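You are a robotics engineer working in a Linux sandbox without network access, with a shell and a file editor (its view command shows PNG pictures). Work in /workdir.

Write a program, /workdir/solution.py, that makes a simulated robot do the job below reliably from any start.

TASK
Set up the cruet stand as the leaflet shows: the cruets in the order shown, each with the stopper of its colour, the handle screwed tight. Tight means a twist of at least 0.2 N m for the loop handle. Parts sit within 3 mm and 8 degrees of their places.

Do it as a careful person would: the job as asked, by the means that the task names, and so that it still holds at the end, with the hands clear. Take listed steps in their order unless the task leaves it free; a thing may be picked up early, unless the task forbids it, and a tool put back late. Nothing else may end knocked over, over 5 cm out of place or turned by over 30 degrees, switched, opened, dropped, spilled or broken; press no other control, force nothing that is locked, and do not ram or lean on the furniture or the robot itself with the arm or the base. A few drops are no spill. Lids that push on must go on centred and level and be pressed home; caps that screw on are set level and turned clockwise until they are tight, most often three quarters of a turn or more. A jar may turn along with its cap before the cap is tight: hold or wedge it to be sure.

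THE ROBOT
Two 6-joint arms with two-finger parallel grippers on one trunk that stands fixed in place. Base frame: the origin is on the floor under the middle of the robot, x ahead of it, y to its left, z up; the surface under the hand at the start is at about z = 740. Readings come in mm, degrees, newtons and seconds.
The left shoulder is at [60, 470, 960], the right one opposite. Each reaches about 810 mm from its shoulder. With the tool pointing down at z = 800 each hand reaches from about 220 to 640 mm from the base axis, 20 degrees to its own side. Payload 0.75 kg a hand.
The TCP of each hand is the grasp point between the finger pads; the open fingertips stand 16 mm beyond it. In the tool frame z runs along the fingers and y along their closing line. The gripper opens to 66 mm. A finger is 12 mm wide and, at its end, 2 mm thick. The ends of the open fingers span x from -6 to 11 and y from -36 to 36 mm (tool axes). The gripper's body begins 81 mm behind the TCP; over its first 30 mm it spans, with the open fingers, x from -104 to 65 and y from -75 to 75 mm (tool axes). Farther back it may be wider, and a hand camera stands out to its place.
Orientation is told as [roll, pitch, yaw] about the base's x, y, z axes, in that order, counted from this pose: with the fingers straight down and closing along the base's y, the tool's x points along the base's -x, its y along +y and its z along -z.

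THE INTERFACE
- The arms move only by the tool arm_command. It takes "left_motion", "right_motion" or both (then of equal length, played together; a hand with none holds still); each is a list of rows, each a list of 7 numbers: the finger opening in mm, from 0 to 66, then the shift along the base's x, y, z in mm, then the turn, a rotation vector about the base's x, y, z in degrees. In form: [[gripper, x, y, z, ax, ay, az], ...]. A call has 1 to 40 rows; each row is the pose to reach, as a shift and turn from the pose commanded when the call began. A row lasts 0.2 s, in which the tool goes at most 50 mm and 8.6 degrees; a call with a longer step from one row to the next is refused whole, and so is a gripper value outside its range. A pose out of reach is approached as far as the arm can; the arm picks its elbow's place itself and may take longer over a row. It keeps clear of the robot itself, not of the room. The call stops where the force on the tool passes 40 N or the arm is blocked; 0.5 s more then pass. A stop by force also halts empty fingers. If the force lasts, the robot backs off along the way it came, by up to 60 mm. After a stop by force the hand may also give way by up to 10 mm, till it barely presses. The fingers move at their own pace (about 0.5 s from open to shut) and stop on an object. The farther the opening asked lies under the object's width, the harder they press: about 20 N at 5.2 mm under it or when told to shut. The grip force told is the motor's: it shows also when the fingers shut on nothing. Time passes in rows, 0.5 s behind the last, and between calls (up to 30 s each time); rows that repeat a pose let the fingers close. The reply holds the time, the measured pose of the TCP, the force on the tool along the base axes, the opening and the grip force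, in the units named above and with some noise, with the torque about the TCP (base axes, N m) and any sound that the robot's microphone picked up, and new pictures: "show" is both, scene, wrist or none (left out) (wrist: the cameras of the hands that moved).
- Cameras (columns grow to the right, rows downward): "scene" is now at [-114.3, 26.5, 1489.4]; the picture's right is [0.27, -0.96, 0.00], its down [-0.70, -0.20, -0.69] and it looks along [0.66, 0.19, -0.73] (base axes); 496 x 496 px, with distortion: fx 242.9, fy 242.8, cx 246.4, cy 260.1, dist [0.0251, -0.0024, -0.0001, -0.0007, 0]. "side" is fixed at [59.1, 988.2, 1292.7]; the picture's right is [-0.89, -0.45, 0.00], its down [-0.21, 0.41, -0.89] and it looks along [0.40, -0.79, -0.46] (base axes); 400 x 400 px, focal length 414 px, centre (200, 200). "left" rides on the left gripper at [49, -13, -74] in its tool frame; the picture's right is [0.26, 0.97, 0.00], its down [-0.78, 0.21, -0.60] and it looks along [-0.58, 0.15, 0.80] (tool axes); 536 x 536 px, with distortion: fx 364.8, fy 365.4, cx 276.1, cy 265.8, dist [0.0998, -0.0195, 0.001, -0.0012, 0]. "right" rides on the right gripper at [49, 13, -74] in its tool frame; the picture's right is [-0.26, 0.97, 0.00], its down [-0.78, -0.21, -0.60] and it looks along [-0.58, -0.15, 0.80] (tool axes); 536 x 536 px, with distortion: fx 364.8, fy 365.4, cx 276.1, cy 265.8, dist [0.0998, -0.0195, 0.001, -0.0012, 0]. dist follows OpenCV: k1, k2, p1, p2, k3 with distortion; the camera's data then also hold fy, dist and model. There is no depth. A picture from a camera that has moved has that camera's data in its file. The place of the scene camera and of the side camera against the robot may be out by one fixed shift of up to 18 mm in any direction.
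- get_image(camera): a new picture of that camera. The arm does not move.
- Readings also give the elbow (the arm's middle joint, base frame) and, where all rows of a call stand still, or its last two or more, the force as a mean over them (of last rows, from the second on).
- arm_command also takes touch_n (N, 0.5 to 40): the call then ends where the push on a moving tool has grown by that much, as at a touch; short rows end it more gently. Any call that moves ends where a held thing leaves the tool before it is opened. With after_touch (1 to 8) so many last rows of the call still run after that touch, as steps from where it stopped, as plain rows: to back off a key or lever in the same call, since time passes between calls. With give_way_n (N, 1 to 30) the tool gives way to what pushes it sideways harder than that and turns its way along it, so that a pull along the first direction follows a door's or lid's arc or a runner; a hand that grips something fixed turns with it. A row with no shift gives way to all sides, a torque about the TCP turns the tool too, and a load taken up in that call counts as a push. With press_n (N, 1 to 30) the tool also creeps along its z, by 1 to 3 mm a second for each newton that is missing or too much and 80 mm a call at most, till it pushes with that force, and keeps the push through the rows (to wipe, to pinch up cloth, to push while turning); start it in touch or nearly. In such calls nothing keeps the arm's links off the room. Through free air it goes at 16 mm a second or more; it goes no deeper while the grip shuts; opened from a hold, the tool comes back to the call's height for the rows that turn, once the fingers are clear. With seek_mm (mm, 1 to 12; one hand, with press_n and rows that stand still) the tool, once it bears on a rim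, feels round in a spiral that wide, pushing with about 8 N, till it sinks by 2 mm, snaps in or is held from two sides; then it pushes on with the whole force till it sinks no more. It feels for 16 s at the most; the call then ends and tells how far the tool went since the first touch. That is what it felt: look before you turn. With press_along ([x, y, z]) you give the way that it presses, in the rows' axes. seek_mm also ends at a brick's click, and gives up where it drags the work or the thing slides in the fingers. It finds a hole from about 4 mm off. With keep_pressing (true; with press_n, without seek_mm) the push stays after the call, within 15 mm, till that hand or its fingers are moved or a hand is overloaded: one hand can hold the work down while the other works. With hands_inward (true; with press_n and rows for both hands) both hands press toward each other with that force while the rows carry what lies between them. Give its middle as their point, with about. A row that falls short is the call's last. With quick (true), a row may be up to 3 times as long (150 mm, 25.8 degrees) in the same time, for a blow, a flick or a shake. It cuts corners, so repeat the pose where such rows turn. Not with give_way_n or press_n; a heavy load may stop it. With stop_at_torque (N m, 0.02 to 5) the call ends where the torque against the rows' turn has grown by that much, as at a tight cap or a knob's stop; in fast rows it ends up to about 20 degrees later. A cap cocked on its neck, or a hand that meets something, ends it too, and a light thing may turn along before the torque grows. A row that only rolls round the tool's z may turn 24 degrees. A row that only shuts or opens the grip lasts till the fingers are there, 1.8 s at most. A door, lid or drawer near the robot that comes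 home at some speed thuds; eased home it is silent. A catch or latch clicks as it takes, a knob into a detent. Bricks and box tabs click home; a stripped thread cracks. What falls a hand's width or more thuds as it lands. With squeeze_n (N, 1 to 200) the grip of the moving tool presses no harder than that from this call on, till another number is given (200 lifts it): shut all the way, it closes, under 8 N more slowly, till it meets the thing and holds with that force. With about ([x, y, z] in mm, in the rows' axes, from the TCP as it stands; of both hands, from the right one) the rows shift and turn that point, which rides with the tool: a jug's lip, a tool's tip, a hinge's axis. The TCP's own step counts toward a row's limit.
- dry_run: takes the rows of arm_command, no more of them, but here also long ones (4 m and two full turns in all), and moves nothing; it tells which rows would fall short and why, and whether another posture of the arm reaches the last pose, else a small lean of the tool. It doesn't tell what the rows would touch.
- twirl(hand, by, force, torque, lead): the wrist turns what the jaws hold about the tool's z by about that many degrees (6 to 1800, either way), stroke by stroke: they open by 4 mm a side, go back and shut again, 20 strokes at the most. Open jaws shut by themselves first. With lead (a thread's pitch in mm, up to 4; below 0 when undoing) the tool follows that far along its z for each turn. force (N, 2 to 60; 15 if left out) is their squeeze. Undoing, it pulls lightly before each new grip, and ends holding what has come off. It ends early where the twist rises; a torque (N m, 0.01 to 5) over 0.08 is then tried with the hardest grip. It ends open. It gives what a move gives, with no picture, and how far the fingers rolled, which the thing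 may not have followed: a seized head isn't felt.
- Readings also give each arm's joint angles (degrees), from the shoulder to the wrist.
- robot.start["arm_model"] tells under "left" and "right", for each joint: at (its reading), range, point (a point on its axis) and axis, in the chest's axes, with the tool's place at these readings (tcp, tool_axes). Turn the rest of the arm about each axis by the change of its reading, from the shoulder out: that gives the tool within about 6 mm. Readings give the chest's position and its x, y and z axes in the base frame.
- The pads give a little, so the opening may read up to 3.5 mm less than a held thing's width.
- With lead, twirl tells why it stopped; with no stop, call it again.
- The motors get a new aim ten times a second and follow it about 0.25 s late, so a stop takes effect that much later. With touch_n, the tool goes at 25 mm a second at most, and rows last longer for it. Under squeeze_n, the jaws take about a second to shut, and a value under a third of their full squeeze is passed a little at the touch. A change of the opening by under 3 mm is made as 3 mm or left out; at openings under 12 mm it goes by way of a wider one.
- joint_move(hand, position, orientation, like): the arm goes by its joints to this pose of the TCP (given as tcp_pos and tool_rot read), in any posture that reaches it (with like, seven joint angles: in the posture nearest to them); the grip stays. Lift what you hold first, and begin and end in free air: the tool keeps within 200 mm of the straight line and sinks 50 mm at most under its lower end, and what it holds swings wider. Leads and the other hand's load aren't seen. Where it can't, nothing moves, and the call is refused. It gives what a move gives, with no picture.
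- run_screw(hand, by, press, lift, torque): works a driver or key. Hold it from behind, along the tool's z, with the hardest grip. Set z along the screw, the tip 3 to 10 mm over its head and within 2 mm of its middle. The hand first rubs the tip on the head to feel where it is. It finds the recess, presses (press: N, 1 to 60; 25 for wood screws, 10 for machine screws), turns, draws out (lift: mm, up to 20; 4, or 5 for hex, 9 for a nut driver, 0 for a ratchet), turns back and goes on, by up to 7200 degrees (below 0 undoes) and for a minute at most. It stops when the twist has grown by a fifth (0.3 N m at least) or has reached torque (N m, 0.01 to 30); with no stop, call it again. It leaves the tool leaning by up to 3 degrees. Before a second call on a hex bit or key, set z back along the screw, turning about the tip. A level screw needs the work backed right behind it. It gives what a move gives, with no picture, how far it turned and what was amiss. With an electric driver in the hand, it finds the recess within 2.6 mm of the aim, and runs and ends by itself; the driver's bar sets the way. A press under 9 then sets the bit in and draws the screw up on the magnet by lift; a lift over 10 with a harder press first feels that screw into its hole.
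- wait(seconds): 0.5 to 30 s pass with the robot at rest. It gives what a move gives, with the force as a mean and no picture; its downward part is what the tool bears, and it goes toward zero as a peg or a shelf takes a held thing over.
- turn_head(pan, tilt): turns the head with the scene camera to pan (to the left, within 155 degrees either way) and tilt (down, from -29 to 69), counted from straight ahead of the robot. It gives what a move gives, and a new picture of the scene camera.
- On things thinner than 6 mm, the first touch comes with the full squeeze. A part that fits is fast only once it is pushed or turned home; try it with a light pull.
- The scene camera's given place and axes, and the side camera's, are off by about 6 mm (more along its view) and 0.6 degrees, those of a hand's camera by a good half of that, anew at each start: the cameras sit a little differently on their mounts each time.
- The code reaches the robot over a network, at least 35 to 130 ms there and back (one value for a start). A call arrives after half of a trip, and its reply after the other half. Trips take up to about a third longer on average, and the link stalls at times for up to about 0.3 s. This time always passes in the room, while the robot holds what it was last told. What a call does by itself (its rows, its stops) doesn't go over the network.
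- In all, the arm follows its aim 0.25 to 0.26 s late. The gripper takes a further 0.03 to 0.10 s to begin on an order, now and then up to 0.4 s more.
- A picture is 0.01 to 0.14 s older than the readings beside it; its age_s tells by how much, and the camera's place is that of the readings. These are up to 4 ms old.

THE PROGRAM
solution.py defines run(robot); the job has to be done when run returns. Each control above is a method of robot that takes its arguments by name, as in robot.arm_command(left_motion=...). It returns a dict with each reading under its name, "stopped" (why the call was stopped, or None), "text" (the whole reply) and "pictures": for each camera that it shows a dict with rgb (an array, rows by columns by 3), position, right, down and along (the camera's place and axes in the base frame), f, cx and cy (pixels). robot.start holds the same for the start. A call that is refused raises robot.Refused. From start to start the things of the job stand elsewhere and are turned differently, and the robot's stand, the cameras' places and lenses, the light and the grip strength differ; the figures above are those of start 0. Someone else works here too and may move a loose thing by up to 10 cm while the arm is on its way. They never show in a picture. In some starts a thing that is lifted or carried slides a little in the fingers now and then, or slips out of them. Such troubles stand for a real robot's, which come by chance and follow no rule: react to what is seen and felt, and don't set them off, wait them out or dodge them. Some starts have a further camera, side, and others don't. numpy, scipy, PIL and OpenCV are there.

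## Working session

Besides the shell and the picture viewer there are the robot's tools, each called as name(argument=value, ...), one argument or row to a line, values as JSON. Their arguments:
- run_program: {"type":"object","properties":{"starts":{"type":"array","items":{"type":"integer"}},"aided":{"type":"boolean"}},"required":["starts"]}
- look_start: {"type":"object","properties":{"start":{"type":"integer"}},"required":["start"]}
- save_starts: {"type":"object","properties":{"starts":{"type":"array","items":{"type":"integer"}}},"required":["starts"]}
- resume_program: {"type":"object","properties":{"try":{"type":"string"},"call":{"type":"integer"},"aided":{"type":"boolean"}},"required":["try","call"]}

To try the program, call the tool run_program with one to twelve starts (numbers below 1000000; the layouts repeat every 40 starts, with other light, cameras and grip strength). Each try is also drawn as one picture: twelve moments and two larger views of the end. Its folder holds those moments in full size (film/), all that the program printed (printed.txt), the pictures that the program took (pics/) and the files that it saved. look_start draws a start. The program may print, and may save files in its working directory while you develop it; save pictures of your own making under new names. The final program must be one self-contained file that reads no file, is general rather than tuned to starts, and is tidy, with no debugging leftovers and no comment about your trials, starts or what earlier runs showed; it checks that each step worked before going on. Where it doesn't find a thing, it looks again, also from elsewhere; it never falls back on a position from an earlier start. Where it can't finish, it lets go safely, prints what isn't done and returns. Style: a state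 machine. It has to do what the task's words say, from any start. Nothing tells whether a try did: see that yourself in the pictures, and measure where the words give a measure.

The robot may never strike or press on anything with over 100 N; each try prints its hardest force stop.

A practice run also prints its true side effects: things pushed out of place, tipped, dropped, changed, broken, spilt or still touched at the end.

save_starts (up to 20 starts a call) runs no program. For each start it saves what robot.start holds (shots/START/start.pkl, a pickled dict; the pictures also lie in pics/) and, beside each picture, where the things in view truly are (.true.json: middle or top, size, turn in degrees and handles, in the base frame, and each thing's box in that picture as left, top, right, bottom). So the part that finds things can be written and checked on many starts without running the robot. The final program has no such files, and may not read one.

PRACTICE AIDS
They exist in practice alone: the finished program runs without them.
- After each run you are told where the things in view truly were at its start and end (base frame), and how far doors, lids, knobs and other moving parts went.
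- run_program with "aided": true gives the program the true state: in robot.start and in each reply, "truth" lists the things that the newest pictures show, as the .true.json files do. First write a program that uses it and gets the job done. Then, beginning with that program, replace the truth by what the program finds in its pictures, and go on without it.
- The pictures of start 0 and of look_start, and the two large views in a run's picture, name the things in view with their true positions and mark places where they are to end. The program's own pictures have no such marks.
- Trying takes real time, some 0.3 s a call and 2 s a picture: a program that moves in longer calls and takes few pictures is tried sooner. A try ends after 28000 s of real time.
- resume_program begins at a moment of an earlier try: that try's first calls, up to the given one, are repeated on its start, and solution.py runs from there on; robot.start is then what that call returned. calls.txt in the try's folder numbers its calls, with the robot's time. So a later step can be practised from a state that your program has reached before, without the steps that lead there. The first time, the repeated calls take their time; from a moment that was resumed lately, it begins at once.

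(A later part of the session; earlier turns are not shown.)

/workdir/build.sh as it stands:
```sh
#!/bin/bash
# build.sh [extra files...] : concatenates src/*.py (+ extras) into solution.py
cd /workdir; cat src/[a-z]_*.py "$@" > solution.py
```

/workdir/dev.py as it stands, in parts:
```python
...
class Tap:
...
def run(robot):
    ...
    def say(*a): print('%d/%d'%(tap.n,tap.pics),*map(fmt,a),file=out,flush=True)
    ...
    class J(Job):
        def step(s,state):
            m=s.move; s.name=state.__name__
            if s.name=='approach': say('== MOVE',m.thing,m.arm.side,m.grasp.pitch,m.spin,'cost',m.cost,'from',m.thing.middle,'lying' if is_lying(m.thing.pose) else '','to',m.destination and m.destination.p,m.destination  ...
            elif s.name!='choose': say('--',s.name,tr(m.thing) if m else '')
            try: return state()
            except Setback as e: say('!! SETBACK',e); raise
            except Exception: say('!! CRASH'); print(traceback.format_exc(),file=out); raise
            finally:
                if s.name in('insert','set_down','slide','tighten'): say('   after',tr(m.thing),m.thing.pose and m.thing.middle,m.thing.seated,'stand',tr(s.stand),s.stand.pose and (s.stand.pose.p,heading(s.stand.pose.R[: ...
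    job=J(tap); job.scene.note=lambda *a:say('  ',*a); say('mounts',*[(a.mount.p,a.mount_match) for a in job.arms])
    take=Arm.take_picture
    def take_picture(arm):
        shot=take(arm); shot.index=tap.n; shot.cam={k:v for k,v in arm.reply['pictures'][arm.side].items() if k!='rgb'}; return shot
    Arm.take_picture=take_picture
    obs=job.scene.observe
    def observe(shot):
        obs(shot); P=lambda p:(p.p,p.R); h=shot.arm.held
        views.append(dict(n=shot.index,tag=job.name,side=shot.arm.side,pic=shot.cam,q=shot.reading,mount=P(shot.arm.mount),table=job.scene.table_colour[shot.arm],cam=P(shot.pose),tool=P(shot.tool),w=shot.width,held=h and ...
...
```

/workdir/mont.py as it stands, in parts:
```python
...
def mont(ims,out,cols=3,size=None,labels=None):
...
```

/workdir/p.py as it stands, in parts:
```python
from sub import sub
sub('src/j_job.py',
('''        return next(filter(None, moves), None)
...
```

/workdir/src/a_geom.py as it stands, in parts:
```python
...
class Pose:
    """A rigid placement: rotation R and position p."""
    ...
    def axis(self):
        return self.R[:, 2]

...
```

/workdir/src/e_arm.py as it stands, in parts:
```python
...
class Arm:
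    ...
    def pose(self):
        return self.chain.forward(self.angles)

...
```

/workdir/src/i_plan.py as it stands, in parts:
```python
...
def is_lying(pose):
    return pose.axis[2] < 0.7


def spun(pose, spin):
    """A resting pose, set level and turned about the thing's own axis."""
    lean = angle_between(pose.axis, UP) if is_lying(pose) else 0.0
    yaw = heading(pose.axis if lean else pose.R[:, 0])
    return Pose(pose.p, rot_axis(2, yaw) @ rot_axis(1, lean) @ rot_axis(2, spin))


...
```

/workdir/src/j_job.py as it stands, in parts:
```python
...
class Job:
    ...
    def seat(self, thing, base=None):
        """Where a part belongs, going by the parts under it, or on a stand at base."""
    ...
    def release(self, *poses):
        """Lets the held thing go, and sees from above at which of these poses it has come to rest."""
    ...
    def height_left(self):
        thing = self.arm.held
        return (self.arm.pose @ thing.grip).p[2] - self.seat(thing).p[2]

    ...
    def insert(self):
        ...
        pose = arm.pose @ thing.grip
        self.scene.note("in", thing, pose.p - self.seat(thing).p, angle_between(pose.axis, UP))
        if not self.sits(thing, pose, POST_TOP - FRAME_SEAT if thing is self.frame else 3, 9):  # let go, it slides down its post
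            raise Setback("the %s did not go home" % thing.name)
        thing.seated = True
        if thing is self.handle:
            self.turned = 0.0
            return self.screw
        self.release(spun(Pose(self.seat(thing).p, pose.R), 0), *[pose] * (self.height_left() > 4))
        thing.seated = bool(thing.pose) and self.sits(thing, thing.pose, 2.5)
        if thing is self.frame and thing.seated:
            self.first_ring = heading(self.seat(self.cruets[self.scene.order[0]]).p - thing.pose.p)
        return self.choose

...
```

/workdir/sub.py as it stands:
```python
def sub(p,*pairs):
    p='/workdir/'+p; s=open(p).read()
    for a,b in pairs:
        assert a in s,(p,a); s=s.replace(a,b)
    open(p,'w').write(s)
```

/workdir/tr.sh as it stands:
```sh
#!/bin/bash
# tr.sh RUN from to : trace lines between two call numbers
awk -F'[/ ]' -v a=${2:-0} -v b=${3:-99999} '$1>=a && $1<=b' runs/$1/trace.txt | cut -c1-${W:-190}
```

run_program(
  starts=[4,5,6,7,8,9,10,12],
  aided=true,
)

```text
start 4: the program ran to its end; ended at 593 s after 406 calls; force stops 0; side effects: none; picture: runs/031_start4/film.png
truly, at the start (base frame, mm): cruet stand middle [471.0, 93.0, 778.0], turned -76.0 degrees; ring frame middle [496.0, 320.0, 751.0], turned 62.0 degrees; pink cruet middle [413.0, -124.0, 785.0], turned -57.0 degrees; pink stopper middle [286.0, -288.0, 750.0], turned -81.0 degrees; green cruet middle [333.0, 62.0, 785.0], turned -120.0 degrees; green stopper middle [497.0, -57.0, 759.0], turned 73.0 degrees; yellow cruet middle [468.0, -195.0, 785.0], turned -86.0 degrees; yellow stopper middle [282.0, -171.0, 759.0], turned 86.0 degrees; blue cruet middle [319.0, 140.0, 785.0], turned -22.0 degrees; blue stopper middle [424.0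, -347.0, 759.0], turned -6.0 degrees; loop handle middle [339.0, 251.0, 749.0], turned 121.0 degrees; drilled stopper block middle [345.0, -175.0, 752.0], turned -90.0 degrees; cruet leaflet middle [727.0, 281.0, 873.0], turned -91.0 degrees; candelabra leaflet middle [726.0, -149.0, 873.0], turned 90.0 degrees
truly, at the end (base frame, mm): cruet stand middle [446.0, 129.0, 778.0], turned -76.0 degrees; ring frame middle [446.0, 129.0, 793.0], turned 11.0 degrees; pink cruet middle [408.0, 155.0, 801.0], turned 9.0 degrees; pink stopper middle [286.0, -288.0, 750.0], turned -81.0 degrees; green cruet middle [420.0, 91.0, 801.0], turned -111.0 degrees; green stopper middle [497.0, -57.0, 759.0], turned 73.0 degrees; yellow cruet middle [439.0, -219.0, 785.0], turned -84.0 degrees; yellow stopper middle [282.0, -171.0, 759.0], turned 86.0 degrees; blue cruet middle [471.0, 168.0, 801.0], turned 36.0 degrees; blue stopper middle [424.0, -347.0, 759.0], turned -6.0 degrees; loop handle middle [339.0, 251.0, 749.0], turned 121.0 degrees; large tree tier middle [450.0, -490.0, 770.0], turned -79.0 degrees; medium tree tier middle [360.0, -650.0, 769.0], turned -79.0 degrees; pointed tree top middle [510.0, -650.0, 771.0], turned -79.0 degrees; drilled stopper block middle [345.0, -175.0, 752.0], turned -90.0 degrees; tree leaflet middle [724.0, -581.0, 873.0], turned -90.0 degrees
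Setback: the left arm was stopped: stopped in row 4 (left hand): the held thing left the tool; the commanded pose is now the measured one
Setback: can't multiply sequence by non-int of type 'numpy.bool'
Setback: can't multiply sequence by non-int of type 'numpy.bool'
Setback: can't multiply sequence by non-int of type 'numpy.bool'
Setback: can't multiply sequence by non-int of type 'numpy.bool'
Setback: can't multiply sequence by non-int of type 'numpy.bool'
Setback: can't multiply sequence by non-int of type 'numpy.bool'
Setback: can't multiply sequence by non-int of type 'numpy.bool'
Setback: can't multiply sequence by non-int of type 'numpy.bool'
Setback: can't multiply sequence by non-int of type 'numpy.bool'
Setback: can't multiply sequence by non-int of type 'numpy.bool'
Setback: can't multiply sequence by non-int of type 'numpy.bool'
Setback: can't multiply sequence by non-int of type 'numpy.bool'
Setback: can't multiply sequence by non-int of type 'numpy.bool'
Setback: can't multiply sequence by non-int of type 'numpy.bool'
Setback: can't multiply sequence by non-int of type 'numpy.bool'
Setback: can't multiply sequence by non-int of type 'numpy.bool'
Setback: can't multiply sequence by non-int of type 'numpy.bool'
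Setback: can't multiply sequence by non-int of type 'numpy.bool'
Setback: can't multiply sequence by non-int of type 'numpy.bool'
Setback: can't multiply sequence by non-int of type 'numpy.bool'
Setback: can't multiply sequence by non-int of type 'numpy.bool'
Setback: can't multiply sequence by non-int of type 'numpy.bool'
Setback: can't multiply sequence by non-int of type 'numpy.bool'
Setback: can't multiply sequence by non-int of type 'numpy.bool'
Setback: can't multiply sequence by non-int of type 'numpy.bool'
Setback: can't multiply sequence by non-int of type 'numpy.bool'
Setback: can't multiply sequence by non-int of type 'numpy.bool'
Setback: can't multiply sequence by non-int of type 'numpy.bool'
Setback: can't multiply sequence by non-int of type 'numpy.bool'
Setback: can't multiply sequence by non-int of type 'numpy.bool'
Not done: the yellow cruet is not in its place; the blue stopper is not in its place; the yellow stopper is not in its place; the green stopper is not in its place; the pink stopper is not in its place; the handle is not in its place; the handle is not tight
calls 406 pics 100 clock 593 real 547 moves 11 surveys 2

start 5: the program ran to its end; ended at 202 s after 151 calls; force stops 0; side effects: none; picture: runs/031_start5/film.png
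truly, at the start (base frame, mm): cruet stand middle [523.0, -42.0, 778.0], turned 6.0 degrees; ring frame middle [532.0, 121.0, 751.0], turned -179.0 degrees; pink cruet middle [454.0, -206.0, 785.0], turned 93.0 degrees; pink stopper middle [288.0, 1.0, 759.0], turned 164.0 degrees; green cruet middle [416.0, -287.0, 785.0], turned -116.0 degrees; green stopper middle [400.0, -57.0, 759.0], turned 11.0 degrees; yellow cruet middle [580.0, -164.0, 785.0], turned -93.0 degrees; yellow stopper middle [478.0, -275.0, 759.0], turned 36.0 degrees; blue cruet middle [394.0, 87.0, 785.0], turned -59.0 degrees; blue stopper middle [350.0, 15.0, 759.0], turned 154.0 degrees; loop handle middle [460.0, 270.0, 749.0], turned -120.0 degrees; drilled stopper block middle [345.0, -225.0, 752.0], turned -90.0 degrees; candelabra leaflet middle [726.0, -199.0, 873.0], turned 90.0 degrees; large tree tier middle [450.0, -540.0, 770.0], turned -79.0 degrees
truly, at the end (base frame, mm): cruet stand middle [523.0, -42.0, 778.0], turned 6.0 degrees; ring frame middle [442.0, 183.0, 751.0], turned 178.0 degrees; pink cruet middle [454.0, -206.0, 785.0], turned 93.0 degrees; pink stopper middle [288.0, 1.0, 759.0], turned 164.0 degrees; green cruet middle [416.0, -287.0, 785.0], turned -116.0 degrees; green stopper middle [400.0, -57.0, 759.0], turned 11.0 degrees; yellow cruet middle [580.0, -164.0, 785.0], turned -93.0 degrees; yellow stopper middle [478.0, -275.0, 759.0], turned 36.0 degrees; blue cruet middle [394.0, 87.0, 785.0], turned -59.0 degrees; blue stopper middle [350.0, 15.0, 759.0], turned 154.0 degrees; loop handle middle [460.0, 270.0, 749.0], turned -119.0 degrees; large tree tier middle [450.0, -540.0, 770.0], turned -79.0 degrees; drilled stopper block middle [345.0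, -225.0, 752.0], turned -90.0 degrees; medium tree tier middle [360.0, -700.0, 769.0], turned -79.0 degrees; pointed tree top middle [510.0, -700.0, 771.0], turned -79.0 degrees; tree leaflet middle [724.0, -631.0, 873.0], turned -90.0 degrees
Setback: can't multiply sequence by non-int of type 'numpy.bool'
Setback: can't multiply sequence by non-int of type 'numpy.bool'
Setback: can't multiply sequence by non-int of type 'numpy.bool'
Setback: can't multiply sequence by non-int of type 'numpy.bool'
Setback: can't multiply sequence by non-int of type 'numpy.bool'
Setback: can't multiply sequence by non-int of type 'numpy.bool'
Setback: can't multiply sequence by non-int of type 'numpy.bool'
Setback: can't multiply sequence by non-int of type 'numpy.bool'
Setback: can't multiply sequence by non-int of type 'numpy.bool'
Setback: can't multiply sequence by non-int of type 'numpy.bool'
Setback: can't multiply sequence by non-int of type 'numpy.bool'
Setback: can't multiply sequence by non-int of type 'numpy.bool'
Setback: can't multiply sequence by non-int of type 'numpy.bool'
Setback: can't multiply sequence by non-int of type 'numpy.bool'
Setback: can't multiply sequence by non-int of type 'numpy.bool'
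Setback: can't multiply sequence by non-int of type 'numpy.bool'
Setback: can't multiply sequence by non-int of type 'numpy.bool'
Setback: can't multiply sequence by non-int of type 'numpy.bool'
Setback: can't multiply sequence by non-int of type 'numpy.bool'
Setback: can't multiply sequence by non-int of type 'numpy.bool'
Setback: can't multiply sequence by non-int of type 'numpy.bool'
Setback: can't multiply sequence by non-int of type 'numpy.bool'
Setback: can't multiply sequence by non-int of type 'numpy.bool'
Setback: can't multiply sequence by non-int of type 'numpy.bool'
Setback: can't multiply sequence by non-int of type 'numpy.bool'
Setback: can't multiply sequence by non-int of type 'numpy.bool'
Setback: can't multiply sequence by non-int of type 'numpy.bool'
Setback: can't multiply sequence by non-int of type 'numpy.bool'
Setback: can't multiply sequence by non-int of type 'numpy.bool'
Setback: can't multiply sequence by non-int of type 'numpy.bool'
Setback: can't multiply sequence by non-int of type 'numpy.bool'
Not done: the frame is not in its place; the blue cruet is not in its place; the yellow cruet is not in its place; the green cruet is not in its place; the pink cruet is not in its place; the blue stopper is not in its place; the yellow stopper is not in its place; the green stopper is not in its place; the pink stopper is not in its place; the handle is not in its place; the handle is not tight
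calls 151 pics 44 clock 202 real 212 moves 1 surveys 1

start 6: the program ran to its end; ended at 690 s after 435 calls; force stops 0; side effects: none; picture: runs/031_start6/film.png
truly, at the start (base frame, mm): cruet stand middle [416.0, 114.0, 778.0], turned -92.0 degrees; ring frame middle [408.0, 378.0, 751.0], turned -78.0 degrees; pink cruet middle [546.0, -180.0, 785.0], turned 58.0 degrees; pink stopper middle [266.0, -42.0, 759.0], turned 104.0 degrees; green cruet middle [550.0, 140.0, 785.0], turned -32.0 degrees; green stopper middle [487.0, -291.0, 759.0], turned 64.0 degrees; yellow cruet middle [294.0, -159.0, 785.0], turned 70.0 degrees; yellow stopper middle [300.0, 16.0, 759.0], turned -79.0 degrees; blue cruet middle [300.0, 118.0, 785.0], turned -78.0 degrees; blue stopper middle [349.0, -25.0, 750.0], turned 2.0 degrees; loop handle middle [535.0, -28.0, 749.0], turned -118.0 degrees; drilled stopper block middle [364.0, -152.0, 752.0], turned -88.0 degrees; large tree tier middle [450.0, -440.0, 770.0], turned -79.0 degrees; candelabra leaflet middle [726.0, -99.0, 873.0], turned 90.0 degrees
truly, at the end (base frame, mm): cruet stand middle [416.0, 114.0, 778.0], turned -92.0 degrees; ring frame middle [416.0, 114.0, 793.0], turned 87.0 degrees; pink cruet middle [385.0, 149.0, 801.0], turned 159.0 degrees; pink stopper middle [384.0, 149.0, 851.0], turned 119.0 degrees; green cruet middle [381.0, 83.0, 801.0], turned -92.0 degrees; green stopper middle [382.0, 83.0, 851.0], turned 154.0 degrees; yellow cruet middle [447.0, 80.0, 801.0], turned 140.0 degrees; yellow stopper middle [447.0, 80.0, 851.0], turned -92.0 degrees; blue cruet middle [451.0, 145.0, 801.0], turned -16.0 degrees; blue stopper middle [451.0, 145.0, 851.0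], turned 147.0 degrees; loop handle middle [466.0, -134.0, 749.0], turned -87.0 degrees; large tree tier middle [450.0, -440.0, 770.0], turned -79.0 degrees; medium tree tier middle [360.0, -600.0, 769.0], turned -79.0 degrees; pointed tree top middle [510.0, -600.0, 771.0], turned -79.0 degrees; drilled stopper block middle [364.0, -152.0, 752.0], turned -88.0 degrees; tree leaflet middle [723.0, -531.0, 873.0], turned -90.0 degrees
Setback: can't multiply sequence by non-int of type 'numpy.bool'
Setback: can't multiply sequence by non-int of type 'numpy.bool'
Setback: can't multiply sequence by non-int of type 'numpy.bool'
Setback: the yellow cruet did not go home
Setback: can't multiply sequence by non-int of type 'numpy.bool'
Setback: can't multiply sequence by non-int of type 'numpy.bool'
Setback: can't multiply sequence by non-int of type 'numpy.bool'
Setback: can't multiply sequence by non-int of type 'numpy.bool'
Setback: can't multiply sequence by non-int of type 'numpy.bool'
Setback: can't multiply sequence by non-int of type 'numpy.bool'
Setback: can't multiply sequence by non-int of type 'numpy.bool'
Setback: can't multiply sequence by non-int of type 'numpy.bool'
Setback: can't multiply sequence by non-int of type 'numpy.bool'
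Setback: can't multiply sequence by non-int of type 'numpy.bool'
Setback: can't multiply sequence by non-int of type 'numpy.bool'
Setback: can't multiply sequence by non-int of type 'numpy.bool'
Setback: can't multiply sequence by non-int of type 'numpy.bool'
Setback: can't multiply sequence by non-int of type 'numpy.bool'
Setback: can't multiply sequence by non-int of type 'numpy.bool'
Setback: can't multiply sequence by non-int of type 'numpy.bool'
Setback: can't multiply sequence by non-int of type 'numpy.bool'
Setback: can't multiply sequence by non-int of type 'numpy.bool'
Setback: can't multiply sequence by non-int of type 'numpy.bool'
Setback: can't multiply sequence by non-int of type 'numpy.bool'
Setback: can't multiply sequence by non-int of type 'numpy.bool'
Setback: can't multiply sequence by non-int of type 'numpy.bool'
Setback: can't multiply sequence by non-int of type 'numpy.bool'
Setback: can't multiply sequence by non-int of type 'numpy.bool'
Setback: can't multiply sequence by non-int of type 'numpy.bool'
Setback: can't multiply sequence by non-int of type 'numpy.bool'
Setback: can't multiply sequence by non-int of type 'numpy.bool'
Not done: the handle is not in its place; the handle is not tight
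calls 435 pics 114 clock 690 real 667 moves 11 surveys 1

start 7: the program ran to its end; ended at 369 s after 268 calls; force stops 0; side effects: none; picture: runs/031_start7/film.png
truly, at the start (base frame, mm): cruet stand middle [554.0, 195.0, 778.0], turned -81.0 degrees; ring frame middle [436.0, 415.0, 751.0], turned 168.0 degrees; pink cruet middle [309.0, 80.0, 785.0], turned -28.0 degrees; pink stopper middle [336.0, -110.0, 759.0], turned -45.0 degrees; green cruet middle [487.0, -131.0, 785.0], turned 29.0 degrees; green stopper middle [342.0, -265.0, 759.0], turned 78.0 degrees; yellow cruet middle [602.0, -68.0, 785.0], turned -53.0 degrees; yellow stopper middle [389.0, 135.0, 759.0], turned 83.0 degrees; blue cruet middle [519.0, -221.0, 785.0], turned -111.0 degrees; blue stopper middle [527.0, 35.0, 759.0], turned 89.0 degrees; loop handle middle [604.0, 34.0, 749.0], turned 11.0 degrees; drilled stopper block middle [395.0, -75.0, 752.0], turned -90.0 degrees; large tree tier middle [500.0, -390.0, 770.0], turned -79.0 degrees
truly, at the end (base frame, mm): cruet stand middle [503.0, 224.0, 778.0], turned -82.0 degrees; ring frame middle [503.0, 224.0, 793.0], turned -173.0 degrees; pink cruet middle [466.0, 253.0, 801.0], turned -4.0 degrees; pink stopper middle [336.0, -110.0, 759.0], turned -45.0 degrees; green cruet middle [487.0, -131.0, 785.0], turned 29.0 degrees; green stopper middle [342.0, -265.0, 759.0], turned 78.0 degrees; yellow cruet middle [559.0, -98.0, 759.0], turned -37.0 degrees; yellow stopper middle [389.0, 135.0, 759.0], turned 83.0 degrees; blue cruet middle [519.0, -221.0, 785.0], turned -111.0 degrees; blue stopper middle [527.0, 35.0, 759.0], turned 89.0 degrees; loop handle middle [604.0, 34.0, 749.0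], turned 11.0 degrees; medium tree tier middle [410.0, -550.0, 769.0], turned -79.0 degrees; large tree tier middle [500.0, -390.0, 770.0], turned -79.0 degrees; pointed tree top middle [560.0, -550.0, 771.0], turned -79.0 degrees; tree leaflet middle [774.0, -481.0, 873.0], turned -90.0 degrees; drilled stopper block middle [395.0, -75.0, 752.0], turned -90.0 degrees
Setback: can't multiply sequence by non-int of type 'numpy.bool'
Setback: can't multiply sequence by non-int of type 'numpy.bool'
Setback: can't multiply sequence by non-int of type 'numpy.bool'
Setback: can't multiply sequence by non-int of type 'numpy.bool'
Setback: can't multiply sequence by non-int of type 'numpy.bool'
Setback: can't multiply sequence by non-int of type 'numpy.bool'
Setback: can't multiply sequence by non-int of type 'numpy.bool'
Setback: can't multiply sequence by non-int of type 'numpy.bool'
Setback: can't multiply sequence by non-int of type 'numpy.bool'
Setback: can't multiply sequence by non-int of type 'numpy.bool'
Setback: can't multiply sequence by non-int of type 'numpy.bool'
Setback: can't multiply sequence by non-int of type 'numpy.bool'
Setback: can't multiply sequence by non-int of type 'numpy.bool'
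Setback: can't multiply sequence by non-int of type 'numpy.bool'
Setback: can't multiply sequence by non-int of type 'numpy.bool'
Setback: can't multiply sequence by non-int of type 'numpy.bool'
Setback: can't multiply sequence by non-int of type 'numpy.bool'
Setback: can't multiply sequence by non-int of type 'numpy.bool'
Setback: can't multiply sequence by non-int of type 'numpy.bool'
Setback: can't multiply sequence by non-int of type 'numpy.bool'
Setback: can't multiply sequence by non-int of type 'numpy.bool'
Setback: can't multiply sequence by non-int of type 'numpy.bool'
Setback: can't multiply sequence by non-int of type 'numpy.bool'
Setback: can't multiply sequence by non-int of type 'numpy.bool'
Setback: can't multiply sequence by non-int of type 'numpy.bool'
Setback: can't multiply sequence by non-int of type 'numpy.bool'
Setback: can't multiply sequence by non-int of type 'numpy.bool'
Setback: can't multiply sequence by non-int of type 'numpy.bool'
Setback: can't multiply sequence by non-int of type 'numpy.bool'
Setback: can't multiply sequence by non-int of type 'numpy.bool'
Setback: can't multiply sequence by non-int of type 'numpy.bool'
Not done: the blue cruet is not in its place; the yellow cruet is not in its place; the green cruet is not in its place; the blue stopper is not in its place; the yellow stopper is not in its place; the green stopper is not in its place; the pink stopper is not in its place; the handle is not in its place; the handle is not tight
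calls 268 pics 77 clock 369 real 369 moves 5 surveys 2

start 8: the program ran to its end; ended at 343 s after 189 calls; force stops 0; side effects: none; picture: runs/031_start8/film.png
truly, at the start (base frame, mm): cruet stand middle [491.0, 215.0, 778.0], turned 167.0 degrees; ring frame middle [458.0, 402.0, 751.0], turned 145.0 degrees; pink cruet middle [544.0, 56.0, 785.0], turned 164.0 degrees; pink stopper middle [487.0, -19.0, 759.0], turned -121.0 degrees; green cruet middle [434.0, 61.0, 785.0], turned -52.0 degrees; green stopper middle [511.0, -73.0, 759.0], turned 126.0 degrees; yellow cruet middle [286.0, 32.0, 785.0], turned 91.0 degrees; yellow stopper middle [353.0, 85.0, 759.0], turned 112.0 degrees; blue cruet middle [438.0, -124.0, 785.0], turned 65.0 degrees; blue stopper middle [456.0, -188.0, 759.0], turned 41.0 degrees; loop handle middle [328.0, 242.0, 749.0], turned 66.0 degrees; drilled stopper block middle [345.0, -75.0, 752.0], turned -90.0 degrees; cruet leaflet middle [724.0, 379.0, 873.0], turned -90.0 degrees; candelabra leaflet middle [726.0, -49.0, 873.0], turned 90.0 degrees; large tree tier middle [450.0, -390.0, 770.0], turned -79.0 degrees
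truly, at the end (base frame, mm): cruet stand middle [491.0, 215.0, 778.0], turned 167.0 degrees; ring frame middle [458.0, 402.0, 751.0], turned 145.0 degrees; pink cruet middle [544.0, 56.0, 785.0], turned 164.0 degrees; pink stopper middle [487.0, -19.0, 759.0], turned -121.0 degrees; green cruet middle [434.0, 61.0, 785.0], turned -52.0 degrees; green stopper middle [511.0, -73.0, 759.0], turned 126.0 degrees; yellow cruet middle [286.0, 32.0, 785.0], turned 91.0 degrees; yellow stopper middle [353.0, 85.0, 759.0], turned 112.0 degrees; blue cruet middle [438.0, -124.0, 785.0], turned 65.0 degrees; blue stopper middle [456.0, -188.0, 759.0], turned 41.0 degrees; loop handle middle [328.0, 242.0, 749.0], turned 66.0 degrees; large tree tier middle [450.0, -390.0, 770.0], turned -79.0 degrees; medium tree tier middle [360.0, -550.0, 769.0], turned -79.0 degrees; pointed tree top middle [510.0, -550.0, 771.0], turned -79.0 degrees; tree leaflet middle [724.0, -481.0, 873.0], turned -90.0 degrees; cruet leaflet middle [724.0, 379.0, 873.0], turned -90.0 degrees
Not done: the frame is not in its place; the blue cruet is not in its place; the yellow cruet is not in its place; the green cruet is not in its place; the pink cruet is not in its place; the blue stopper is not in its place; the yellow stopper is not in its place; the green stopper is not in its place; the pink stopper is not in its place; the handle is not in its place; the handle is not tight
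calls 189 pics 90 clock 343 real 294 moves 0 surveys 9

start 9: the program ran to its end; ended at 187 s after 143 calls; force stops 0; side effects: none; picture: runs/031_start9/film.png
truly, at the start (base frame, mm): cruet stand middle [508.0, 29.0, 778.0], turned -89.0 degrees; ring frame middle [528.0, 262.0, 751.0], turned 117.0 degrees; pink cruet middle [368.0, -26.0, 785.0], turned 136.0 degrees; pink stopper middle [456.0, -351.0, 759.0], turned -19.0 degrees; green cruet middle [493.0, -244.0, 785.0], turned 82.0 degrees; green stopper middle [457.0, -172.0, 759.0], turned -180.0 degrees; yellow cruet middle [478.0, -108.0, 785.0], turned 124.0 degrees; yellow stopper middle [361.0, 75.0, 759.0], turned 98.0 degrees; blue cruet middle [550.0, -156.0, 785.0], turned -35.0 degrees; blue stopper middle [513.0, -361.0, 759.0], turned 163.0 degrees; loop handle middle [388.0, 181.0, 749.0], turned -172.0 degrees; drilled stopper block middle [395.0, -175.0, 752.0], turned -90.0 degrees
truly, at the end (base frame, mm): cruet stand middle [508.0, 29.0, 778.0], turned -89.0 degrees; ring frame middle [509.0, 273.0, 751.0], turned 118.0 degrees; pink cruet middle [368.0, -26.0, 785.0], turned 136.0 degrees; pink stopper middle [456.0, -351.0, 759.0], turned -19.0 degrees; green cruet middle [493.0, -244.0, 785.0], turned 82.0 degrees; green stopper middle [457.0, -172.0, 759.0], turned -180.0 degrees; yellow cruet middle [478.0, -108.0, 785.0], turned 124.0 degrees; yellow stopper middle [361.0, 75.0, 759.0], turned 98.0 degrees; blue cruet middle [550.0, -156.0, 785.0], turned -35.0 degrees; blue stopper middle [513.0, -361.0, 759.0], turned 163.0 degrees; loop handle middle [388.0, 181.0, 749.0], turned -172.0 degrees; large tree tier middle [500.0, -490.0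, 770.0], turned -79.0 degrees; drilled stopper block middle [395.0, -175.0, 752.0], turned -90.0 degrees; medium tree tier middle [410.0, -650.0, 769.0], turned -79.0 degrees; pointed tree top middle [560.0, -650.0, 771.0], turned -79.0 degrees
Setback: can't multiply sequence by non-int of type 'numpy.bool'
Setback: can't multiply sequence by non-int of type 'numpy.bool'
Setback: can't multiply sequence by non-int of type 'numpy.bool'
Setback: can't multiply sequence by non-int of type 'numpy.bool'
Setback: can't multiply sequence by non-int of type 'numpy.bool'
Setback: can't multiply sequence by non-int of type 'numpy.bool'
Setback: can't multiply sequence by non-int of type 'numpy.bool'
Setback: can't multiply sequence by non-int of type 'numpy.bool'
Setback: can't multiply sequence by non-int of type 'numpy.bool'
Setback: can't multiply sequence by non-int of type 'numpy.bool'
Setback: can't multiply sequence by non-int of type 'numpy.bool'
Setback: can't multiply sequence by non-int of type 'numpy.bool'
Setback: can't multiply sequence by non-int of type 'numpy.bool'
Setback: can't multiply sequence by non-int of type 'numpy.bool'
Setback: can't multiply sequence by non-int of type 'numpy.bool'
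Setback: can't multiply sequence by non-int of type 'numpy.bool'
Setback: can't multiply sequence by non-int of type 'numpy.bool'
Setback: can't multiply sequence by non-int of type 'numpy.bool'
Setback: can't multiply sequence by non-int of type 'numpy.bool'
Setback: can't multiply sequence by non-int of type 'numpy.bool'
Setback: can't multiply sequence by non-int of type 'numpy.bool'
Setback: can't multiply sequence by non-int of type 'numpy.bool'
Setback: can't multiply sequence by non-int of type 'numpy.bool'
Setback: can't multiply sequence by non-int of type 'numpy.bool'
Setback: can't multiply sequence by non-int of type 'numpy.bool'
Setback: can't multiply sequence by non-int of type 'numpy.bool'
Setback: can't multiply sequence by non-int of type 'numpy.bool'
Setback: can't multiply sequence by non-int of type 'numpy.bool'
Setback: can't multiply sequence by non-int of type 'numpy.bool'
Setback: can't multiply sequence by non-int of type 'numpy.bool'
Setback: can't multiply sequence by non-int of type 'numpy.bool'
Not done: the frame is not in its place; the blue cruet is not in its place; the yellow cruet is not in its place; the green cruet is not in its place; the pink cruet is not in its place; the blue stopper is not in its place; the yellow stopper is not in its place; the green stopper is not in its place; the pink stopper is not in its place; the handle is not in its place; the handle is not tight
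calls 143 pics 44 clock 187 real 206 moves 1 surveys 1

start 10: the program ran to its end; ended at 646 s after 428 calls; force stops 0; side effects: none; picture: runs/031_start10/film.png
truly, at the start (base frame, mm): cruet stand middle [477.0, 71.0, 778.0], turned -3.0 degrees; ring frame middle [403.0, 295.0, 751.0], turned -60.0 degrees; pink cruet middle [321.0, 65.0, 785.0], turned 75.0 degrees; pink stopper middle [478.0, -170.0, 759.0], turned 86.0 degrees; green cruet middle [546.0, 247.0, 785.0], turned 114.0 degrees; green stopper middle [470.0, -40.0, 759.0], turned 141.0 degrees; yellow cruet middle [341.0, -302.0, 785.0], turned -5.0 degrees; yellow stopper middle [430.0, -195.0, 759.0], turned 78.0 degrees; blue cruet middle [535.0, -50.0, 785.0], turned 114.0 degrees; blue stopper middle [554.0, -157.0, 759.0], turned -127.0 degrees; loop handle middle [293.0, 269.0, 749.0], turned -153.0 degrees; drilled stopper block middle [345.0, -125.0, 752.0], turned -90.0 degrees; candelabra leaflet middle [726.0, -99.0, 873.0], turned 90.0 degrees
truly, at the end (base frame, mm): cruet stand middle [428.0, 126.0, 778.0], turned -4.0 degrees; ring frame middle [428.0, 126.0, 793.0], turned -93.0 degrees; pink cruet middle [398.0, 161.0, 801.0], turned 90.0 degrees; pink stopper middle [455.0, -161.0, 751.0], turned -30.0 degrees; green cruet middle [393.0, 95.0, 801.0], turned 104.0 degrees; green stopper middle [394.0, 95.0, 851.0], turned 81.0 degrees; yellow cruet middle [459.0, 92.0, 801.0], turned 99.0 degrees; yellow stopper middle [430.0, -195.0, 759.0], turned 78.0 degrees; blue cruet middle [464.0, 157.0, 801.0], turned 51.0 degrees; blue stopper middle [554.0, -157.0, 759.0], turned -127.0 degrees; loop handle middle [293.0, 269.0, 749.0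], turned -153.0 degrees; large tree tier middle [450.0, -440.0, 770.0], turned -79.0 degrees; medium tree tier middle [360.0, -600.0, 769.0], turned -79.0 degrees; pointed tree top middle [510.0, -600.0, 771.0], turned -79.0 degrees; tree leaflet middle [723.0, -531.0, 873.0], turned -90.0 degrees; drilled stopper block middle [345.0, -125.0, 752.0], turned -90.0 degrees
Setback: can't multiply sequence by non-int of type 'numpy.bool'
Setback: can't multiply sequence by non-int of type 'numpy.bool'
Setback: can't multiply sequence by non-int of type 'numpy.bool'
Setback: can't multiply sequence by non-int of type 'numpy.bool'
Setback: the yellow cruet did not go home
Setback: the yellow cruet did not go home
Setback: the yellow cruet did not go home
Setback: can't multiply sequence by non-int of type 'numpy.bool'
Setback: can't multiply sequence by non-int of type 'numpy.bool'
Setback: can't multiply sequence by non-int of type 'numpy.bool'
Setback: can't multiply sequence by non-int of type 'numpy.bool'
Setback: can't multiply sequence by non-int of type 'numpy.bool'
Setback: can't multiply sequence by non-int of type 'numpy.bool'
Setback: can't multiply sequence by non-int of type 'numpy.bool'
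Setback: can't multiply sequence by non-int of type 'numpy.bool'
Setback: can't multiply sequence by non-int of type 'numpy.bool'
Setback: can't multiply sequence by non-int of type 'numpy.bool'
Setback: can't multiply sequence by non-int of type 'numpy.bool'
Setback: can't multiply sequence by non-int of type 'numpy.bool'
Setback: can't multiply sequence by non-int of type 'numpy.bool'
Setback: can't multiply sequence by non-int of type 'numpy.bool'
Setback: can't multiply sequence by non-int of type 'numpy.bool'
Setback: can't multiply sequence by non-int of type 'numpy.bool'
Setback: can't multiply sequence by non-int of type 'numpy.bool'
Setback: can't multiply sequence by non-int of type 'numpy.bool'
Setback: can't multiply sequence by non-int of type 'numpy.bool'
Setback: can't multiply sequence by non-int of type 'numpy.bool'
Setback: can't multiply sequence by non-int of type 'numpy.bool'
Setback: can't multiply sequence by non-int of type 'numpy.bool'
Setback: can't multiply sequence by non-int of type 'numpy.bool'
Setback: can't multiply sequence by non-int of type 'numpy.bool'
Not done: the blue stopper is not in its place; the yellow stopper is not in its place; the pink stopper is not in its place; the handle is not in its place; the handle is not tight
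calls 428 pics 104 clock 646 real 651 moves 9 surveys 1

start 12: the program ran to its end; ended at 410 s after 293 calls; force stops 0; side effects: none; picture: runs/031_start12/film.png
truly, at the start (base frame, mm): cruet stand middle [496.0, 236.0, 778.0], turned 36.0 degrees; ring frame middle [507.0, 446.0, 751.0], turned 168.0 degrees; pink cruet middle [320.0, -248.0, 785.0], turned 18.0 degrees; pink stopper middle [354.0, 198.0, 759.0], turned 27.0 degrees; green cruet middle [580.0, -224.0, 785.0], turned 93.0 degrees; green stopper middle [442.0, 5.0, 759.0], turned -172.0 degrees; yellow cruet middle [472.0, 71.0, 785.0], turned 94.0 degrees; yellow stopper middle [292.0, 66.0, 759.0], turned 103.0 degrees; blue cruet middle [498.0, -65.0, 785.0], turned 48.0 degrees; blue stopper middle [439.0, -199.0, 759.0], turned -116.0 degrees; loop handle middle [350.0, 411.0, 749.0], turned 87.0 degrees; drilled stopper block middle [345.0, -75.0, 752.0], turned -90.0 degrees; large tree tier middle [450.0, -390.0, 770.0], turned -79.0 degrees; candelabra leaflet middle [726.0, -49.0, 873.0], turned 90.0 degrees
truly, at the end (base frame, mm): cruet stand middle [496.0, 236.0, 778.0], turned 36.0 degrees; ring frame middle [496.0, 236.0, 793.0], turned 123.0 degrees; pink cruet middle [320.0, -248.0, 785.0], turned 18.0 degrees; pink stopper middle [354.0, 198.0, 759.0], turned 27.0 degrees; green cruet middle [566.0, -214.0, 759.0], turned 107.0 degrees; green stopper middle [442.0, 5.0, 759.0], turned -172.0 degrees; yellow cruet middle [542.0, 227.0, 801.0], turned 157.0 degrees; yellow stopper middle [292.0, 66.0, 759.0], turned 103.0 degrees; blue cruet middle [505.0, 282.0, 801.0], turned 20.0 degrees; blue stopper middle [439.0, -199.0, 759.0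], turned -116.0 degrees; loop handle middle [350.0, 411.0, 749.0], turned 87.0 degrees; large tree tier middle [450.0, -390.0, 770.0], turned -79.0 degrees; medium tree tier middle [360.0, -550.0, 769.0], turned -79.0 degrees; pointed tree top middle [510.0, -550.0, 771.0], turned -79.0 degrees; tree leaflet middle [724.0, -481.0, 873.0], turned -90.0 degrees; cruet leaflet middle [724.0, 379.0, 873.0], turned -90.0 degrees
Setback: can't multiply sequence by non-int of type 'numpy.bool'
Setback: can't multiply sequence by non-int of type 'numpy.bool'
Setback: can't multiply sequence by non-int of type 'numpy.bool'
Setback: can't multiply sequence by non-int of type 'numpy.bool'
Setback: can't multiply sequence by non-int of type 'numpy.bool'
Setback: can't multiply sequence by non-int of type 'numpy.bool'
Setback: can't multiply sequence by non-int of type 'numpy.bool'
Setback: can't multiply sequence by non-int of type 'numpy.bool'
Setback: can't multiply sequence by non-int of type 'numpy.bool'
Setback: can't multiply sequence by non-int of type 'numpy.bool'
Setback: can't multiply sequence by non-int of type 'numpy.bool'
Setback: can't multiply sequence by non-int of type 'numpy.bool'
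Setback: can't multiply sequence by non-int of type 'numpy.bool'
Setback: can't multiply sequence by non-int of type 'numpy.bool'
Setback: can't multiply sequence by non-int of type 'numpy.bool'
Setback: can't multiply sequence by non-int of type 'numpy.bool'
Setback: can't multiply sequence by non-int of type 'numpy.bool'
Setback: can't multiply sequence by non-int of type 'numpy.bool'
Setback: can't multiply sequence by non-int of type 'numpy.bool'
Setback: can't multiply sequence by non-int of type 'numpy.bool'
Setback: can't multiply sequence by non-int of type 'numpy.bool'
Setback: can't multiply sequence by non-int of type 'numpy.bool'
Setback: can't multiply sequence by non-int of type 'numpy.bool'
Setback: can't multiply sequence by non-int of type 'numpy.bool'
Setback: can't multiply sequence by non-int of type 'numpy.bool'
Setback: can't multiply sequence by non-int of type 'numpy.bool'
Setback: can't multiply sequence by non-int of type 'numpy.bool'
Setback: can't multiply sequence by non-int of type 'numpy.bool'
Setback: can't multiply sequence by non-int of type 'numpy.bool'
Setback: can't multiply sequence by non-int of type 'numpy.bool'
Setback: can't multiply sequence by non-int of type 'numpy.bool'
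Not done: the green cruet is not in its place; the pink cruet is not in its place; the blue stopper is not in its place; the yellow stopper is not in its place; the green stopper is not in its place; the pink stopper is not in its place; the handle is not in its place; the handle is not tight
calls 293 pics 79 clock 410 real 418 moves 5 surveys 2
```

```bash
cd /workdir && grep -n "\] \* " src/*.py | grep -v "\* \[" | cut -c1-170; python3 - <<'E'
from sub import sub
sub('src/i_plan.py',("    return pose.axis[2] < 0.7","    return bool(pose.axis[2] < 0.7)"))
sub('src/j_job.py',("""        self.release(spun(Pose(self.seat(thing).p, pose.R), 0), *[pose] * (self.height_left() > 4))
""","""        home = spun(Pose(self.seat(thing).p, pose.R), 0)
        self.release(*([home, pose] if self.height_left() > 4 else [home]))
"""))
sub('dev.py',("""    job=J(tap);""","""    global print
    import builtins
    def print(*a,**k):
        if 'file' in k or not str(a[0]).startswith('Setback'): builtins.print(*a,**k)
    job=J(tap);"""),("except Exception: say('!! CRASH'); print(traceback.format_exc(),file=out); raise","except Exception: say('!! CRASH'); print(traceback.format_exc(),file=out); s.crashes=getattr(s,'crashes',0)+1; s.setbacks+=10*(s.crashes>2); print('CRASH',traceback.format_exc()[-150:]); raise"))
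E
grep -h -A8 CRASH runs/031_*/trace.txt | grep -A1 "File" | grep -v File | sort | uniq -c | sort -rn | head; W=170 ./tr.sh 031_start8 | head -40
```

```text
src/a_geom.py:130:        wrist = elbow + R3[:, 0] * FOREARM
src/a_geom.py:133:        return points, axes, Pose(wrist + R6[:, 0] * HAND, R6 @ FLANGE_TO_TOOL)
src/b_solids.py:39:            return np.c_[rz[:, 0] * np.cos(angle), rz[:, 0] * np.sin(angle), rz[:, 1]]
src/b_solids.py:45:        convex = (normal[k - 1] * step[k]).sum(1) < 0
src/b_solids.py:51:        rz = self.profile[k] + step[k] * self.side_share[:, None]
src/b_solids.py:76:            depth = first[near, None] + (last - first)[near, None] * np.linspace(0, 1, 32)
src/b_solids.py:77:            local = self.place.inverse()(eye) + (rays[near] @ self.place.R)[:, None] * depth[..., None]
src/d_view.py:128:        line = pixels[:, None] + steps[None, :, None] * normals[:, None]
src/e_arm.py:145:                self.run([self.solve(target)] * 2)
src/e_arm.py:151:                self.run([self.carrying(point, miss + 12 * UP)] * 2)
src/e_arm.py:165:        self.follow([self.angles] * 3, **options)
src/i_plan.py:47:        self.pose = self.pose.turned(rot(skew * rot_axis(1, -LYING[kind][0] * np.sign(self.pitch)) @ UP), UP * self.height)
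src/i_plan.py:118:        self.free = ndimage.distance_transform_edt(np.pad(scene.on_table & (self.heights == 0), 1))[1:-1, 1:-1] * CELL
src/i_plan.py:197:    destinations = [None] * len(holds)
src/i_plan.py:216:        options = [(grip, [planned]), (move.grasp.hold, [planned] * is_lying(planned))] + options
src/i_plan.py:250:        way = start + np.linspace(0, length, 12)[:, None] * direction(bearing)
src/j_job.py:445:        self.release(spun(Pose(self.seat(thing).p, pose.R), 0), *[pose] * (self.height_left() > 4))
src/j_job.py:542:        undone += ["the handle is not tight"] * (not self.tight)
    798 --
    212     try: return state()
    188     move.stop = plan_stop(move, terrain)
     24     self.release(spun(Pose(self.seat(thing).p, pose.R), 0), *[pose] * (self.height_left() > 4))
2/0 mounts ([ 46.5 -11.1 -72.2] 0.70) ([ 49.3  11.4 -78. ] 0.69)
2/0 -- survey 
23/10    find blue cruet (1.25 [ 445.  -132.9  740. ] False)
23/10    find yellow cruet (1.59 [291.6  53.4 740. ] False)
23/10    find green cruet (1.34 [440.6  56.2 740. ] False)
23/10    find pink cruet (1.34 [553.1  48.8 740. ] False)
23/10    find stand (1.16 [498.5 211.  740. ] False)
23/10    find frame (1.26 [467. 397. 740.] False)
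23/10    find block (1.15 [348.5 -78.5 740. ] False)
23/10    find blue stopper (1.26 [ 457.  -193.7  740. ] False)
23/10    find yellow stopper (1.49 [357.9  79.7 740. ] False)
23/10    find green stopper (1.07 [711.8 250.  744.9] True)
23/10    find pink stopper (1.12 [491.4 -21.8 740. ] False)
23/10    find handle (0.82 [291.9 261.4 753.8] True)
23/10 -- survey 
43/20 -- survey 
64/30 -- survey 
85/40 -- survey 
105/50 -- survey 
126/60 -- survey 
147/70 -- survey 
167/80 -- survey 
188/90 -- survey 
188/90 -- finish 
```

```bash
cd /workdir && ./build.sh dev.py; cat mont.py | head -20; ls runs/031_start8/pics | head -30; python3 - <<'E'
import glob,cv2
from mont import mont
f=sorted(glob.glob('runs/031_start8/pics/*left.png'))[:7]
print(f)
mont([cv2.imread(x) for x in f[1:7]],'v/a.png',3,None,list(range(6)))
E
```

```text
import sys,cv2,numpy as np
def mont(ims,out,cols=3,size=None,labels=None):
    ims=[cv2.imread(i) if isinstance(i,str) else i for i in ims]
    if size: ims=[cv2.resize(i,(size,int(size*i.shape[0]/i.shape[1])),interpolation=cv2.INTER_CUBIC if size>i.shape[1] else cv2.INTER_AREA) for i in ims]
    H=max(i.shape[0] for i in ims);W=max(i.shape[1] for i in ims)
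    rows=(len(ims)+cols-1)//cols
    M=np.zeros((rows*H,cols*W,3),np.uint8)
    for k,i in enumerate(ims):
        M[k//cols*H:k//cols*H+i.shape[0],k%cols*W:k%cols*W+i.shape[1]]=i
        if labels: cv2.putText(M,str(labels[k]),(k%cols*W+3,k//cols*H+14),0,0.45,(0,255,255),1,cv2.LINE_AA)
    cv2.imwrite(out,M,[cv2.IMWRITE_JPEG_QUALITY,92] if out.endswith('jpg') else [])
if __name__=='__main__':
    fs=sys.argv[4:]
    mont(fs,sys.argv[1],int(sys.argv[2]),int(sys.argv[3]),[f.split('/')[-1][:-4] for f in fs])
000_left.json
000_left.png
000_right.json
000_right.png
000_scene.json
000_scene.png
000_side.json
000_side.png
006_left.json
006_left.png
009_left.json
009_left.png
011_left.json
011_left.png
014_left.json
014_left.png
016_left.json
016_left.png
019_right.json
019_right.png
021_right.json
021_right.png
024_right.json
024_right.png
026_right.json
026_right.png
029_right.json
029_right.png
032_left.json
032_left.png
['runs/031_start8/pics/000_left.png', 'runs/031_start8/pics/006_left.png', 'runs/031_start8/pics/009_left.png', 'runs/031_start8/pics/011_left.png', 'runs/031_start8/pics/014_left.png', 'runs/031_start8/pics/016_left.png', 'runs/031_start8/pics/032_left.png']
```

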